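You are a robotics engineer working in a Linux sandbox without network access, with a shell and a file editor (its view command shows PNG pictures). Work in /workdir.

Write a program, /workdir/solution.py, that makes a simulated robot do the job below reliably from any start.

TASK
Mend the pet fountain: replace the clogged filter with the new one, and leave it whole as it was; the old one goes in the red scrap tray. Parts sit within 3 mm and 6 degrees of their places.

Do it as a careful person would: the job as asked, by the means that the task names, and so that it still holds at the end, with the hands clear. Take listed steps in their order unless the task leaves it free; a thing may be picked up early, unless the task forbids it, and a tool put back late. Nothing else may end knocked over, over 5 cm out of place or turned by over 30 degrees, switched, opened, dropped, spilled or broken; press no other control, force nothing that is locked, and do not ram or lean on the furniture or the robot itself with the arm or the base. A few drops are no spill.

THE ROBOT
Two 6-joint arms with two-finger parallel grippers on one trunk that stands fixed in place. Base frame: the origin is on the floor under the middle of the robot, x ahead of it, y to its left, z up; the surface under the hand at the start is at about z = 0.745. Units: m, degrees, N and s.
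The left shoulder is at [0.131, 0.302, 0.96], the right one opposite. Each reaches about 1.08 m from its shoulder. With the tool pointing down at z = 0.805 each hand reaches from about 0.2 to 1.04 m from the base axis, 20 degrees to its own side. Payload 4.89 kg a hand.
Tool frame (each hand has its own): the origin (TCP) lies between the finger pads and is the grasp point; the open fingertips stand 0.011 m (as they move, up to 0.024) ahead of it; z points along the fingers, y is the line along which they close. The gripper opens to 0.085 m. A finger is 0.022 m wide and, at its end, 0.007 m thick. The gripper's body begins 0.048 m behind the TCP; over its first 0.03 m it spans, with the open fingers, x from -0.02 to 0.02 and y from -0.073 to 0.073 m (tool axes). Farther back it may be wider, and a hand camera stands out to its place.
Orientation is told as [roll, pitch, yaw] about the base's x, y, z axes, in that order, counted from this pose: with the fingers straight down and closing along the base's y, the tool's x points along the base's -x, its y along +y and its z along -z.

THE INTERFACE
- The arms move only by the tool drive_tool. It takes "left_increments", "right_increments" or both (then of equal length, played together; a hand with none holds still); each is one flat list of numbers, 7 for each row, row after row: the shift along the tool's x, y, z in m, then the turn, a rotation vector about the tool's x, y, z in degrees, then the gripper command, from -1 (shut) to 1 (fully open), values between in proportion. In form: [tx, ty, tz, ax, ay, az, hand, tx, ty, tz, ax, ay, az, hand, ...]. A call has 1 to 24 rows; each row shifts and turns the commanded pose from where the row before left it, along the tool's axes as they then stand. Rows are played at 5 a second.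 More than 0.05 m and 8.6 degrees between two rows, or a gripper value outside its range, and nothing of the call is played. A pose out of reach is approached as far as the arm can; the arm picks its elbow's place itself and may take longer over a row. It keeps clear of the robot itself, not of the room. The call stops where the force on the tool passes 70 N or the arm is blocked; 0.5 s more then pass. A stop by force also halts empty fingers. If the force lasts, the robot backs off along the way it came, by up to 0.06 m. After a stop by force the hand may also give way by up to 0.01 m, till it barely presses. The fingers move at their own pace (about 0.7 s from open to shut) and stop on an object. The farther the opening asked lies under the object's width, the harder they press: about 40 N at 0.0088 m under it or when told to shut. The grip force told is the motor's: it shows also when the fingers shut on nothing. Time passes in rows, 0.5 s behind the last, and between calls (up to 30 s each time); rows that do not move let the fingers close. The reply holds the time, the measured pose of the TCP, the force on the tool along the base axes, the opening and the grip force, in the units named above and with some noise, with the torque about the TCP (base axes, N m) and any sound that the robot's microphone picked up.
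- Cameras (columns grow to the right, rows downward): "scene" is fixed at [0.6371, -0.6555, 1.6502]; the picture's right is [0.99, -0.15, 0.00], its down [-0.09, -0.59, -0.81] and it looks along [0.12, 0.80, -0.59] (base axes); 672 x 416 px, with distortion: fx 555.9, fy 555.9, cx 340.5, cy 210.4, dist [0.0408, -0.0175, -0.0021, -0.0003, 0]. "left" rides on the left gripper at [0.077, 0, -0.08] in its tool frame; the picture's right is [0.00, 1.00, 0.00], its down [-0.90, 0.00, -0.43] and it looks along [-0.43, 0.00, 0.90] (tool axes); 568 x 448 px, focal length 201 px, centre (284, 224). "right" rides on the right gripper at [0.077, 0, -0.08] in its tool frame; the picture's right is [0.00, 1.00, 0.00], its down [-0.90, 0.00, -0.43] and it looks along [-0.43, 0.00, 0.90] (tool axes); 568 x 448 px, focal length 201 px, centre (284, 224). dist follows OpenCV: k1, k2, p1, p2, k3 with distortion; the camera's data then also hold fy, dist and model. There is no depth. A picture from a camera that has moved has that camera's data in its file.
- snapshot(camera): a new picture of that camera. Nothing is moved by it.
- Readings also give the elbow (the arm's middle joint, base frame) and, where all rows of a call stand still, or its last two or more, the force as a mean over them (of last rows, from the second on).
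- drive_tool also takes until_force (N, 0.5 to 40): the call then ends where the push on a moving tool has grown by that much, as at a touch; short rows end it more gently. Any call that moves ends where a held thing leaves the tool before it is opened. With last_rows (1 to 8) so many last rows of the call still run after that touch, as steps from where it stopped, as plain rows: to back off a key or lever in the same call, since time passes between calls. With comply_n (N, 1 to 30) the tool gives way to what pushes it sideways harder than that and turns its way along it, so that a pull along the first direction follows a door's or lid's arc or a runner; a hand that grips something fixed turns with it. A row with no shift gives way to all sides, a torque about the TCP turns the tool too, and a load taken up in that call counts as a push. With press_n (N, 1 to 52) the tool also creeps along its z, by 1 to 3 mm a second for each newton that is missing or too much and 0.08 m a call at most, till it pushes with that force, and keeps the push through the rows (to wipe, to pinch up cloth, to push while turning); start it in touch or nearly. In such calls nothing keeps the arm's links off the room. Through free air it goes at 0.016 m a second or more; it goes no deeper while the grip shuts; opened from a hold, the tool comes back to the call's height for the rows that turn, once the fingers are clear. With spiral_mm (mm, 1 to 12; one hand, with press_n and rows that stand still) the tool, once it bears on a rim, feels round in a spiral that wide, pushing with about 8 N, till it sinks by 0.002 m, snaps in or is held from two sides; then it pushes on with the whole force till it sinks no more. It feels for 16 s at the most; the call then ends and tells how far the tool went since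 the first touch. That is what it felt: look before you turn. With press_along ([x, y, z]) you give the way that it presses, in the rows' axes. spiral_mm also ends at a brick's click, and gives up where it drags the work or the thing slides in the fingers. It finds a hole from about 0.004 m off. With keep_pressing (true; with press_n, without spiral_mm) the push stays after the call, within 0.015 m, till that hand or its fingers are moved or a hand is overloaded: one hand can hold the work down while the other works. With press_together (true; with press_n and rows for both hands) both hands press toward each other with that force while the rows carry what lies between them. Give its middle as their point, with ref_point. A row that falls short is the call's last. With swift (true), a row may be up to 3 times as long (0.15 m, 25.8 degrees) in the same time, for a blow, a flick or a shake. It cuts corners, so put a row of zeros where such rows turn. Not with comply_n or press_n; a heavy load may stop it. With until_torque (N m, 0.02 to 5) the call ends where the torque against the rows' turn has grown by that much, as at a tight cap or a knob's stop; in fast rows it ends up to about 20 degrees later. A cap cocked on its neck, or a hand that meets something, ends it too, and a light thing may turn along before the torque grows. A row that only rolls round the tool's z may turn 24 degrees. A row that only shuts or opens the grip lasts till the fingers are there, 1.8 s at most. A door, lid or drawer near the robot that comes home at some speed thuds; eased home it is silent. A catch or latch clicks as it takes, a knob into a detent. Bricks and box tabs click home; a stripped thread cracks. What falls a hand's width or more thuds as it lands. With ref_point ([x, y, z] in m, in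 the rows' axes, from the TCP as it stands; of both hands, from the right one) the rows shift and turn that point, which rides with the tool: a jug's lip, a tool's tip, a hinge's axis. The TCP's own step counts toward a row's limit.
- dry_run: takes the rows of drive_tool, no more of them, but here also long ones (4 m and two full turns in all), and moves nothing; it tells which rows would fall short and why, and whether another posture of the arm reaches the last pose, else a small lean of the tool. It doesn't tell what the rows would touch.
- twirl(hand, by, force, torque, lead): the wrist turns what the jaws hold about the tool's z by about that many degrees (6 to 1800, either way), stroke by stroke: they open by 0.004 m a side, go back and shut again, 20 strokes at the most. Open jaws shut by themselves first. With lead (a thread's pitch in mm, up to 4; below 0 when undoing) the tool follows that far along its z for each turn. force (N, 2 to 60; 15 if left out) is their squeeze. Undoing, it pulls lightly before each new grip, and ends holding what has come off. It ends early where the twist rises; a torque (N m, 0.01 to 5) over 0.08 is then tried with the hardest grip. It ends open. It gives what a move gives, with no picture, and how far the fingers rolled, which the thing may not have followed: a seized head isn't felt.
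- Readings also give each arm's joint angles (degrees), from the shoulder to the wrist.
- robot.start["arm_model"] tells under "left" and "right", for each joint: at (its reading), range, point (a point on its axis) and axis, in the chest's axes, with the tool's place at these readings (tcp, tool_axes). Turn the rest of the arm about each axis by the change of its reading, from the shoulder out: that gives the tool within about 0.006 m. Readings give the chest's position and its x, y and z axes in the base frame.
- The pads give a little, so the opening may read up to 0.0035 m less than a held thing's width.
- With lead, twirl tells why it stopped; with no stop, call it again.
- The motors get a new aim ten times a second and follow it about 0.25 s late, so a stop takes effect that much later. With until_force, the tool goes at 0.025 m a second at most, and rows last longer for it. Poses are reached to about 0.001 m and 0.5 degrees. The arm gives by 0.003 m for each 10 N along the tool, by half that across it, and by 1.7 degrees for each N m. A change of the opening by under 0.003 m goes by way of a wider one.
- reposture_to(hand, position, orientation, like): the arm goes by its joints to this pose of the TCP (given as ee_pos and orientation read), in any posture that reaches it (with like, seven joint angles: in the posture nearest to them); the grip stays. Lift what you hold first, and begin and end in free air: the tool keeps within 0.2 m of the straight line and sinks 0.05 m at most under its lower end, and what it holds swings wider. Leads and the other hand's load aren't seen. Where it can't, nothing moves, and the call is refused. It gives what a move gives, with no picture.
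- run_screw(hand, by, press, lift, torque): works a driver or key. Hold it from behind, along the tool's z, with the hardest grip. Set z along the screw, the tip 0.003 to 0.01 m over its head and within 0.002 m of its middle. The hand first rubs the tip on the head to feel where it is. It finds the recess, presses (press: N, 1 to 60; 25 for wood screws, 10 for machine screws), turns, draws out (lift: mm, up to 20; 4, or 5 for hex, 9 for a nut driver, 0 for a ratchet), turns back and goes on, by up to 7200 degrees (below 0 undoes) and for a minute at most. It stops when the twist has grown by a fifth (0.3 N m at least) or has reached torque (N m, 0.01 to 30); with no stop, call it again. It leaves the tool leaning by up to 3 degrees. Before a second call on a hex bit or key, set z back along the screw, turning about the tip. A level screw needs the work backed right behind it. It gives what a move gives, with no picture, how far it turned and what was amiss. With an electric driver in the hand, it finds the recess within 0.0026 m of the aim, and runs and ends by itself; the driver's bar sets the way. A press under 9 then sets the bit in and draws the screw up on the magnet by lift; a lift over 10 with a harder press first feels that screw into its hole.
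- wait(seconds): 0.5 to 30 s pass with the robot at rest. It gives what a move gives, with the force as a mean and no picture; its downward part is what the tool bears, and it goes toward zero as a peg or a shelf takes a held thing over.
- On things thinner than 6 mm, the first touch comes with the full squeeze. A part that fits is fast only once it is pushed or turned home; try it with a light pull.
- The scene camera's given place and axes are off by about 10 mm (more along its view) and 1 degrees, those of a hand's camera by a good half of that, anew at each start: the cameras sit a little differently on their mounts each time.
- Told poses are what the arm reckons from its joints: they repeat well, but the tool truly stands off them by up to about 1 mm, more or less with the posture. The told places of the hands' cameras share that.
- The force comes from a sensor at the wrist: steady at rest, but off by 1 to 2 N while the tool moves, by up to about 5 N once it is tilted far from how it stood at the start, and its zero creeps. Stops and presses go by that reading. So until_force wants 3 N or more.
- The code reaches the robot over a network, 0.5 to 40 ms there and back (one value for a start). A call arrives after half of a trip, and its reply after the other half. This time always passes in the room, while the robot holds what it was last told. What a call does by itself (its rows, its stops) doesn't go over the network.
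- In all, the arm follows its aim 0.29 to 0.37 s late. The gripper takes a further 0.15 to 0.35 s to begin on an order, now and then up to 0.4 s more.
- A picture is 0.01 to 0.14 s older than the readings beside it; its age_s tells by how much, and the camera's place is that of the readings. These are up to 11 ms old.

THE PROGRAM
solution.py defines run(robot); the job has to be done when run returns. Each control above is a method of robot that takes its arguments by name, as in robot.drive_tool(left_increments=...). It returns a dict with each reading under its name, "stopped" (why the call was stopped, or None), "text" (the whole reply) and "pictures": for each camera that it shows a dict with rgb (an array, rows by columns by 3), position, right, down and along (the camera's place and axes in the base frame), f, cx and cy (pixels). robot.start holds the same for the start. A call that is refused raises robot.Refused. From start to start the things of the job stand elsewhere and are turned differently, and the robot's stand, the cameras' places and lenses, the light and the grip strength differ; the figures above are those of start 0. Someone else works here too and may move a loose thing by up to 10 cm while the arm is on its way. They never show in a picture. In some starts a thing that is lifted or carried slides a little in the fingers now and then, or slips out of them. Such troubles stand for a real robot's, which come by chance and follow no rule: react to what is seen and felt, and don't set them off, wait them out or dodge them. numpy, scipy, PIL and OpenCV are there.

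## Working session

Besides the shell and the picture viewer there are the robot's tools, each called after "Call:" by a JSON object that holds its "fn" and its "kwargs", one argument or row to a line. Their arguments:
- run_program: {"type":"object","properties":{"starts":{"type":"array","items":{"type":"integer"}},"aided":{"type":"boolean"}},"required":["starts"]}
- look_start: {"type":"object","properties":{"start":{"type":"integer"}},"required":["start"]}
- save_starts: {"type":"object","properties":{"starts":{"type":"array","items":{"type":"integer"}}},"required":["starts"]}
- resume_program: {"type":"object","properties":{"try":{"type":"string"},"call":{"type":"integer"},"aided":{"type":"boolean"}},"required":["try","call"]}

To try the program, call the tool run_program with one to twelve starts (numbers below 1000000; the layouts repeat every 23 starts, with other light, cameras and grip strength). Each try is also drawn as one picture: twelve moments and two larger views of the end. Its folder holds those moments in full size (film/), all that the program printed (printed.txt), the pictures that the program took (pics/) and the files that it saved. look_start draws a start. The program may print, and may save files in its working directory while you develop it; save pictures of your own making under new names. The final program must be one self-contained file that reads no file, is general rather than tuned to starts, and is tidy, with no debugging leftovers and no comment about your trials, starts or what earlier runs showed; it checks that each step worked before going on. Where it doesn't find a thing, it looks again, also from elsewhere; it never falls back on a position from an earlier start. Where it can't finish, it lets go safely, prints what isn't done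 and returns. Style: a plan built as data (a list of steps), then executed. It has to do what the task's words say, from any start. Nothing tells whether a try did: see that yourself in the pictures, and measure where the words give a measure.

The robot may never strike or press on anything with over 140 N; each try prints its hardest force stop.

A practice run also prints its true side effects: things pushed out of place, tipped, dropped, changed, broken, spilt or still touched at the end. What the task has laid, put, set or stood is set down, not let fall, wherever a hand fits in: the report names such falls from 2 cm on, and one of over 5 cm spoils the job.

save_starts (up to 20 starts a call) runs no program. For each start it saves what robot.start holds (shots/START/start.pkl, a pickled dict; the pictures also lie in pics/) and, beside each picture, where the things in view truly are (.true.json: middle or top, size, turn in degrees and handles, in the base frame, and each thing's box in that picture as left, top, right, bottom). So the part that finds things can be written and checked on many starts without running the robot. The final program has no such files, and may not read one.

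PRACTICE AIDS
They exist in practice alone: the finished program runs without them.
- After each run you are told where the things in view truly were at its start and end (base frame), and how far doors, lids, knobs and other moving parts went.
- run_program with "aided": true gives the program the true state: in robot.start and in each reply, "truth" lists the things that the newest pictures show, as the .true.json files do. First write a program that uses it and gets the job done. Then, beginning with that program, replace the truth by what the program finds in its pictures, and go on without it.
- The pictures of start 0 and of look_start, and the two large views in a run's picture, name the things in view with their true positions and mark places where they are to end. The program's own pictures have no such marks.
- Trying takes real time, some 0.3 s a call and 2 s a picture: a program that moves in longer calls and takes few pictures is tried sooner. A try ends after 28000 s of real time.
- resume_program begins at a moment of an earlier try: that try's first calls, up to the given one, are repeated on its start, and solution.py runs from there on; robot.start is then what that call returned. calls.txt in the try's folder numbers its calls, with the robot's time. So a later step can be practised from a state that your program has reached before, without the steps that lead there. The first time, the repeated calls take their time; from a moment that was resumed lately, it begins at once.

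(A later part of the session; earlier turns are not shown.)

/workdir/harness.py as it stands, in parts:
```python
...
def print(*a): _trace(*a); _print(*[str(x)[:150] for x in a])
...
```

Call:
{"fn": "run_program", "kwargs": {
  "starts": [259,260,261,262,263,264,265,266,267,268,269,270]
}}

```text
start 259: the program ran to its end; ended at 392 s after 263 calls; force stops 0; side effects: none; picture: runs/049_start259/film.png
truly, at the start (base frame, m): new filter middle [0.766, 0.063, 0.764], turned 59.0 degrees; drinking disc middle [0.884, 0.233, 0.815], turned 45.0 degrees; blue fountain dome middle [0.884, 0.233, 0.837], turned 45.0 degrees; yellow spout middle [0.884, 0.233, 0.86], turned 45.0 degrees; pet scrap top [1.085, 0.414, 0.759], turned 45.0 degrees; pet fountain leaflet middle [0.714, 0.506, 0.878], turned 61.0 degrees
truly, at the end (base frame, m): drinking disc middle [0.884, 0.233, 0.815], turned 43.0 degrees; blue fountain dome middle [0.883, 0.233, 0.837], turned 42.0 degrees; yellow spout middle [0.884, 0.233, 0.86], turned 45.0 degrees; clogged filter middle [1.069, 0.4, 0.768], turned 50.0 degrees; pet scrap top [1.085, 0.414, 0.759], turned 45.0 degrees
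Again: fit the cage, as the cage has moved.
The fountain is whole, with the new filter; the clogged one lies in the scrap tray.

start 260: the program ran to its end; ended at 363 s after 240 calls; force stops 0; side effects: none; picture: runs/049_start260/film.png
truly, at the start (base frame, m): new filter middle [0.703, 0.042, 0.764], turned 131.0 degrees; drinking disc middle [0.884, 0.233, 0.815], turned 45.0 degrees; blue fountain dome middle [0.884, 0.233, 0.837], turned 45.0 degrees; yellow spout middle [0.884, 0.233, 0.86], turned 45.0 degrees; pet scrap top [1.085, 0.414, 0.759], turned 45.0 degrees
truly, at the end (base frame, m): drinking disc middle [0.885, 0.234, 0.815], turned 44.0 degrees; blue fountain dome middle [0.884, 0.233, 0.837], turned 44.0 degrees; yellow spout middle [0.884, 0.233, 0.86], turned 45.0 degrees; clogged filter middle [1.07, 0.401, 0.768], turned 50.0 degrees; pet scrap top [1.084, 0.415, 0.759], turned 45.0 degrees
The fountain is whole, with the new filter; the clogged one lies in the scrap tray.

start 261: the program ran to its end; ended at 340 s after 241 calls; force stops 0; side effects: none; picture: runs/049_start261/film.png
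truly, at the start (base frame, m): new filter middle [0.789, -0.128, 0.764], turned 132.0 degrees; drinking disc middle [0.919, 0.198, 0.815], turned 45.0 degrees; blue fountain dome middle [0.919, 0.198, 0.837], turned 45.0 degrees; yellow spout middle [0.919, 0.198, 0.86], turned 45.0 degrees; pet scrap top [1.121, 0.379, 0.759], turned 45.0 degrees
truly, at the end (base frame, m): drinking disc middle [0.919, 0.199, 0.815], turned 45.0 degrees; blue fountain dome middle [0.92, 0.198, 0.837], turned 45.0 degrees; yellow spout middle [0.919, 0.198, 0.86], turned 44.0 degrees; clogged filter middle [1.107, 0.366, 0.768], turned 39.0 degrees; pet scrap top [1.12, 0.379, 0.759], turned 45.0 degrees
The fountain is whole, with the new filter; the clogged one lies in the scrap tray.

start 262: the program ran to its end; ended at 291 s after 200 calls; force stops 0; side effects: none; picture: runs/049_start262/film.png
truly, at the start (base frame, m): new filter middle [0.766, 0.021, 0.764], turned 34.0 degrees; drinking disc middle [0.884, 0.233, 0.815], turned 45.0 degrees; blue fountain dome middle [0.884, 0.233, 0.837], turned 45.0 degrees; yellow spout middle [0.884, 0.233, 0.86], turned 45.0 degrees; pet scrap top [1.085, 0.414, 0.759], turned 45.0 degrees; pet fountain leaflet middle [0.703, 0.497, 0.878], turned 29.0 degrees
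truly, at the end (base frame, m): drinking disc middle [0.884, 0.233, 0.815], turned 45.0 degrees; blue fountain dome middle [0.885, 0.233, 0.837], turned 45.0 degrees; yellow spout middle [0.884, 0.233, 0.86], turned 46.0 degrees; clogged filter middle [1.07, 0.398, 0.768], turned 47.0 degrees; pet scrap top [1.085, 0.414, 0.759], turned 45.0 degrees
The fountain is whole, with the new filter; the clogged one lies in the scrap tray.

start 263: the program ran to its end; ended at 347 s after 237 calls; force stops 0; side effects: none; picture: runs/049_start263/film.png
truly, at the start (base frame, m): new filter middle [0.829, -0.027, 0.764], turned -26.0 degrees; drinking disc middle [0.884, 0.233, 0.815], turned 45.0 degrees; blue fountain dome middle [0.884, 0.233, 0.837], turned 45.0 degrees; yellow spout middle [0.884, 0.233, 0.86], turned 45.0 degrees; pet scrap top [1.085, 0.414, 0.759], turned 45.0 degrees; pet fountain leaflet middle [0.691, 0.455, 0.878], turned 45.0 degrees
truly, at the end (base frame, m): drinking disc middle [0.884, 0.234, 0.815], turned 44.0 degrees; blue fountain dome middle [0.884, 0.233, 0.837], turned 45.0 degrees; yellow spout middle [0.884, 0.233, 0.86], turned 45.0 degrees; clogged filter middle [1.068, 0.402, 0.768], turned 50.0 degrees; pet scrap top [1.084, 0.415, 0.759], turned 45.0 degrees
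The fountain is whole, with the new filter; the clogged one lies in the scrap tray.

start 264: the program ran to its end; ended at 299 s after 201 calls; force stops 0; side effects: none; picture: runs/049_start264/film.png
truly, at the start (base frame, m): new filter middle [0.667, 0.021, 0.764], turned 55.0 degrees; drinking disc middle [0.884, 0.233, 0.815], turned 45.0 degrees; blue fountain dome middle [0.884, 0.233, 0.837], turned 45.0 degrees; yellow spout middle [0.884, 0.233, 0.86], turned 45.0 degrees; pet scrap top [1.085, 0.414, 0.759], turned 45.0 degrees
truly, at the end (base frame, m): drinking disc middle [0.884, 0.234, 0.815], turned 45.0 degrees; blue fountain dome middle [0.884, 0.233, 0.837], turned 45.0 degrees; yellow spout middle [0.884, 0.233, 0.86], turned 47.0 degrees; clogged filter middle [1.068, 0.401, 0.768], turned 50.0 degrees; pet scrap top [1.084, 0.415, 0.759], turned 45.0 degrees
The fountain is whole, with the new filter; the clogged one lies in the scrap tray.

start 265: the program ran to its end; ended at 405 s after 275 calls; force stops 0; side effects: none; picture: runs/049_start265/film.png
truly, at the start (base frame, m): new filter middle [0.728, -0.066, 0.764], turned -82.0 degrees; drinking disc middle [0.884, 0.234, 0.815], turned 45.0 degrees; blue fountain dome middle [0.884, 0.234, 0.837], turned 45.0 degrees; yellow spout middle [0.884, 0.234, 0.86], turned 45.0 degrees; pet scrap top [1.085, 0.414, 0.759], turned 45.0 degrees
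truly, at the end (base frame, m): drinking disc middle [0.884, 0.234, 0.815], turned 45.0 degrees; blue fountain dome middle [0.884, 0.233, 0.837], turned 42.0 degrees; yellow spout middle [0.884, 0.234, 0.86], turned 43.0 degrees; clogged filter middle [1.07, 0.401, 0.768], turned 49.0 degrees; pet scrap top [1.084, 0.415, 0.759], turned 45.0 degrees
Again: take off the spout, as it slipped out of the fingers.
Again: fit the disc, as it slipped out of the fingers.
The fountain is whole, with the new filter; the clogged one lies in the scrap tray.

start 266: the program ran to its end; ended at 310 s after 204 calls; force stops 0; side effects: none; picture: runs/049_start266/film.png
truly, at the start (base frame, m): new filter middle [0.709, 0.123, 0.764], turned -22.0 degrees; drinking disc middle [0.884, 0.234, 0.815], turned 45.0 degrees; blue fountain dome middle [0.884, 0.234, 0.837], turned 45.0 degrees; yellow spout middle [0.884, 0.234, 0.86], turned 45.0 degrees; pet scrap top [1.085, 0.414, 0.759], turned 45.0 degrees
truly, at the end (base frame, m): drinking disc middle [0.884, 0.234, 0.815], turned 45.0 degrees; blue fountain dome middle [0.884, 0.234, 0.837], turned 45.0 degrees; yellow spout middle [0.884, 0.234, 0.86], turned 46.0 degrees; clogged filter middle [1.069, 0.402, 0.768], turned 50.0 degrees; pet scrap top [1.084, 0.415, 0.759], turned 45.0 degrees
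The fountain is whole, with the new filter; the clogged one lies in the scrap tray.

start 267: the program ran to its end; ended at 290 s after 203 calls; force stops 0; side effects: none; picture: runs/049_start267/film.png
truly, at the start (base frame, m): new filter middle [0.815, -0.025, 0.764], turned -122.0 degrees; drinking disc middle [0.919, 0.198, 0.815], turned 45.0 degrees; blue fountain dome middle [0.919, 0.198, 0.837], turned 45.0 degrees; yellow spout middle [0.919, 0.198, 0.86], turned 45.0 degrees; pet scrap top [1.121, 0.378, 0.759], turned 45.0 degrees
truly, at the end (base frame, m): drinking disc middle [0.919, 0.198, 0.815], turned 45.0 degrees; blue fountain dome middle [0.919, 0.199, 0.837], turned 45.0 degrees; yellow spout middle [0.919, 0.198, 0.86], turned 45.0 degrees; clogged filter middle [1.106, 0.365, 0.768], turned 44.0 degrees; pet scrap top [1.12, 0.379, 0.759], turned 45.0 degrees
The fountain is whole, with the new filter; the clogged one lies in the scrap tray.

start 268: the program ran to its end; ended at 333 s after 230 calls; force stops 0; side effects: none; picture: runs/049_start268/film.png
truly, at the start (base frame, m): new filter middle [0.825, -0.023, 0.764], turned 101.0 degrees; drinking disc middle [0.884, 0.233, 0.815], turned 45.0 degrees; blue fountain dome middle [0.884, 0.233, 0.837], turned 45.0 degrees; yellow spout middle [0.884, 0.233, 0.86], turned 45.0 degrees; pet scrap top [1.085, 0.414, 0.759], turned 45.0 degrees; pet fountain leaflet middle [0.75, 0.509, 0.878], turned 41.0 degrees
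truly, at the end (base frame, m): drinking disc middle [0.884, 0.234, 0.815], turned 44.0 degrees; blue fountain dome middle [0.884, 0.233, 0.837], turned 45.0 degrees; yellow spout middle [0.884, 0.233, 0.86], turned 45.0 degrees; clogged filter middle [1.068, 0.4, 0.768], turned 50.0 degrees; pet scrap top [1.084, 0.414, 0.759], turned 45.0 degrees
The fountain is whole, with the new filter; the clogged one lies in the scrap tray.

start 269: the program ran to its end; ended at 359 s after 248 calls; force stops 0; side effects: none; picture: runs/049_start269/film.png
truly, at the start (base frame, m): new filter middle [0.641, -0.026, 0.754], turned -72.0 degrees; drinking disc middle [0.884, 0.234, 0.815], turned 45.0 degrees; blue fountain dome middle [0.884, 0.234, 0.837], turned 45.0 degrees; yellow spout middle [0.884, 0.234, 0.86], turned 45.0 degrees; pet scrap top [1.085, 0.414, 0.759], turned 45.0 degrees
truly, at the end (base frame, m): drinking disc middle [0.884, 0.234, 0.815], turned 45.0 degrees; blue fountain dome middle [0.884, 0.233, 0.837], turned 45.0 degrees; yellow spout middle [0.884, 0.234, 0.86], turned 44.0 degrees; clogged filter middle [1.07, 0.4, 0.768], turned 50.0 degrees; pet scrap top [1.085, 0.415, 0.759], turned 45.0 degrees
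The fountain is whole, with the new filter; the clogged one lies in the scrap tray.

start 270: the program ran to its end; ended at 298 s after 202 calls; force stops 0; side effects: none; picture: runs/049_start270/film.png
truly, at the start (base frame, m): new filter middle [0.762, 0.039, 0.764], turned -144.0 degrees; drinking disc middle [0.884, 0.234, 0.815], turned 45.0 degrees; blue fountain dome middle [0.884, 0.234, 0.837], turned 45.0 degrees; yellow spout middle [0.884, 0.234, 0.86], turned 45.0 degrees; pet scrap top [1.085, 0.414, 0.759], turned 45.0 degrees; pet fountain leaflet middle [0.68, 0.468, 0.878], turned 57.0 degrees
truly, at the end (base frame, m): drinking disc middle [0.884, 0.233, 0.815], turned 45.0 degrees; blue fountain dome middle [0.884, 0.233, 0.837], turned 44.0 degrees; yellow spout middle [0.884, 0.234, 0.86], turned 45.0 degrees; clogged filter middle [1.07, 0.4, 0.768], turned 50.0 degrees; pet scrap top [1.085, 0.414, 0.759], turned 45.0 degrees
The fountain is whole, with the new filter; the clogged one lies in the scrap tray.
```

```bash
cd /workdir && md5sum solution.py final_049.py && python -c "import ast;ast.parse(open('solution.py').read());print('parses')" && grep -nE "open\(|pickle|imwrite|imread|np\.load|np\.save|truth|\.save\(" solution.py | head -20; ls -d runs/049_* ; python - <<'E'
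import glob
from PIL import Image, ImageDraw
ds=sorted(glob.glob('/workdir/runs/049_*'))
ims=[]
for d in ds:
    fs=sorted(glob.glob(d+'/film/*.png'))
    if not fs: continue
    ims.append((d.split('/')[-1],Image.open(fs[-1]).convert('RGB')))
print(len(ims), ims[0][1].size)
w,h=ims[0][1].size
s=0.9
W,H=int(w*s),int(h*s)
M=Image.new('RGB',(W*3,H*4))
for i,(n,im) in enumerate(ims[:12]):
    t=im.resize((W,H)); ImageDraw.Draw(t).text((4,H-14),n,fill=(255,255,0))
    M.paste(t,((i%3)*W,(i//3)*H))
M.save('/workdir/end049.png'); print(M.size)
E
```

```text
5dac238d90820bae4047290844997ea7  solution.py
5dac238d90820bae4047290844997ea7  final_049.py
parses
runs/049_start259
runs/049_start260
runs/049_start261
runs/049_start262
runs/049_start263
runs/049_start264
runs/049_start265
runs/049_start266
runs/049_start267
runs/049_start268
runs/049_start269
runs/049_start270
12 (640, 400)
(1728, 1440)
```

View /workdir/end049.png

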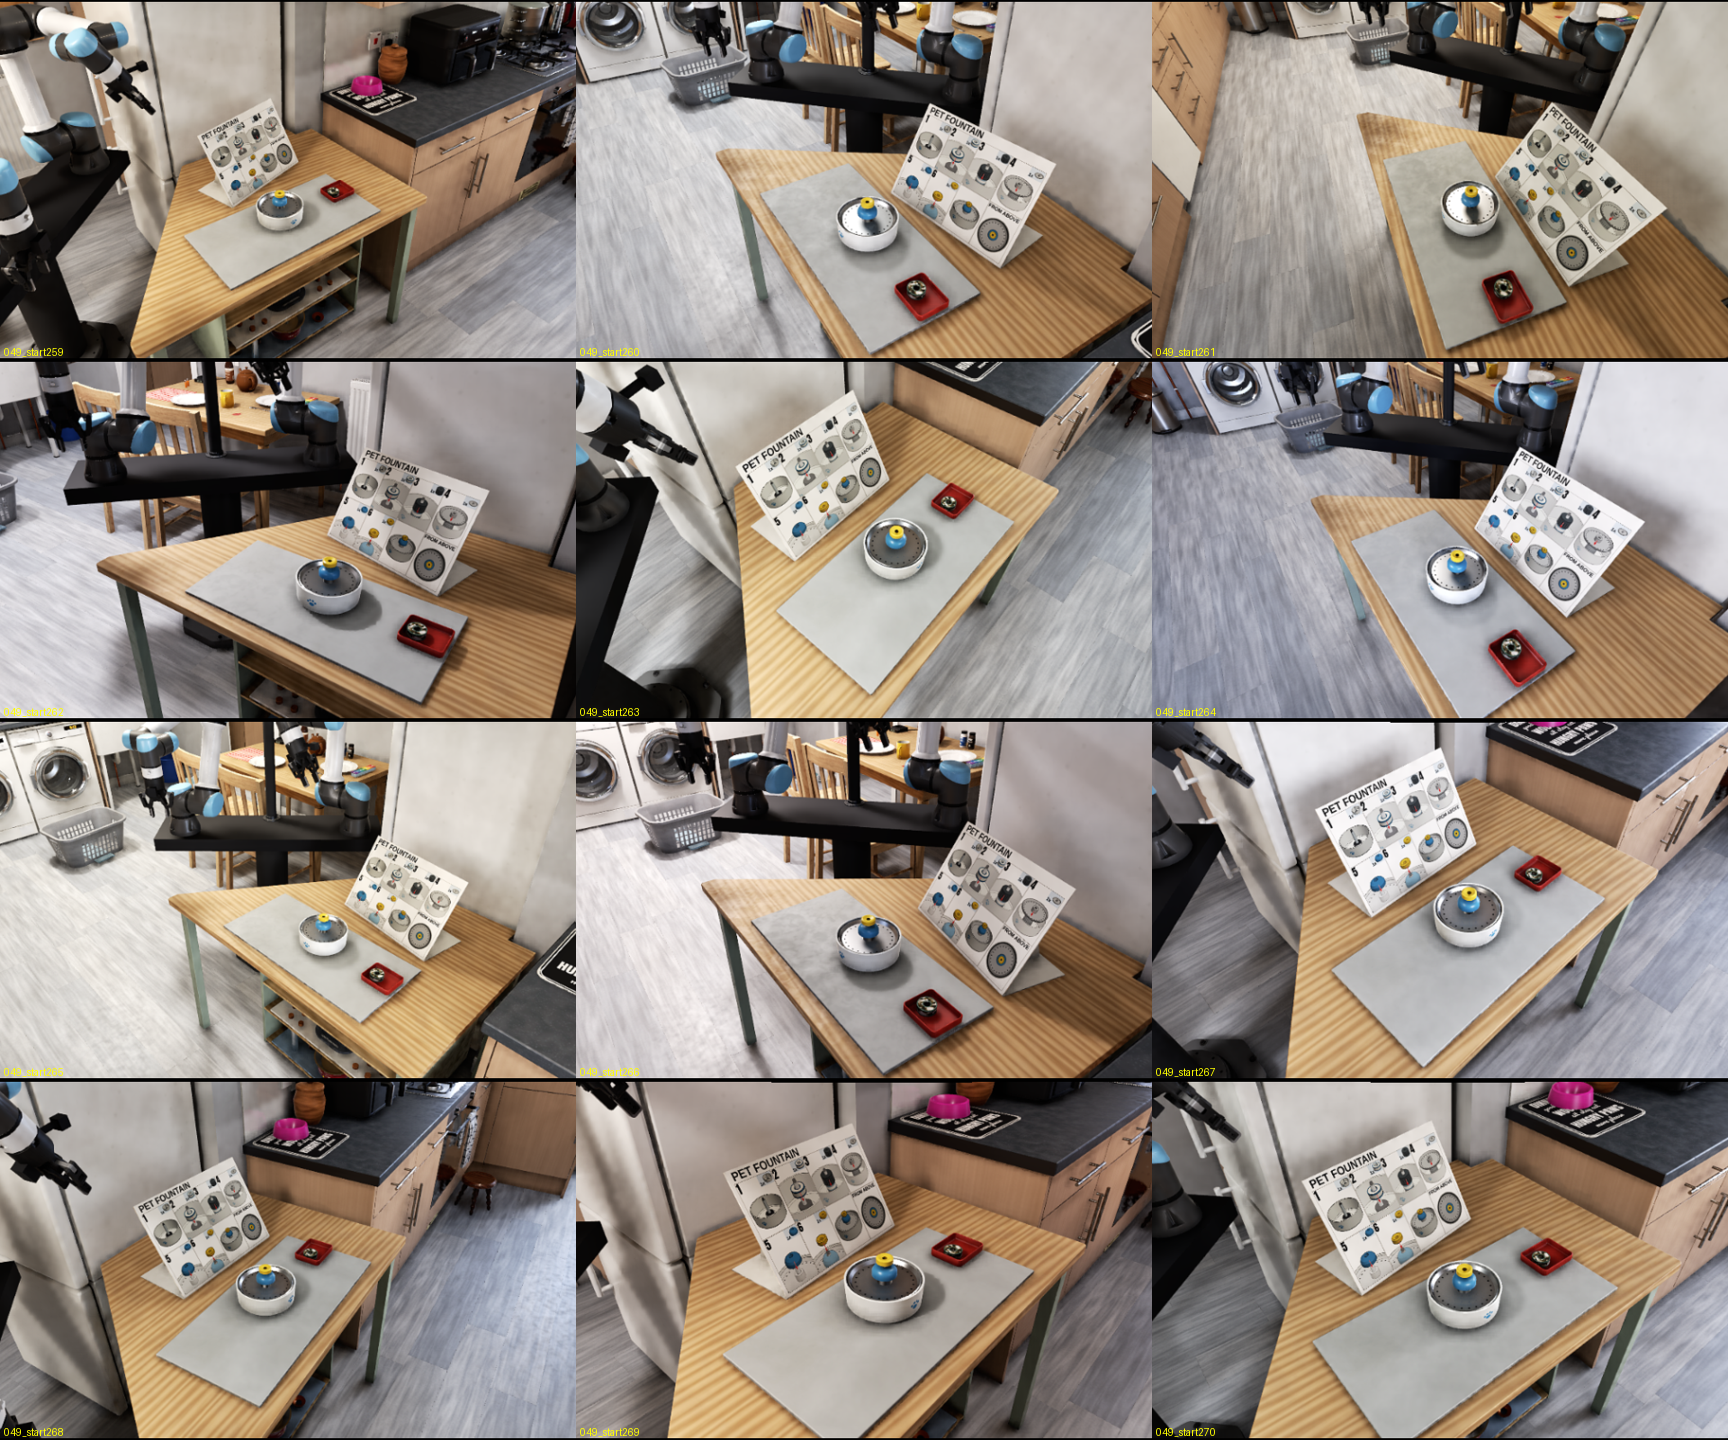

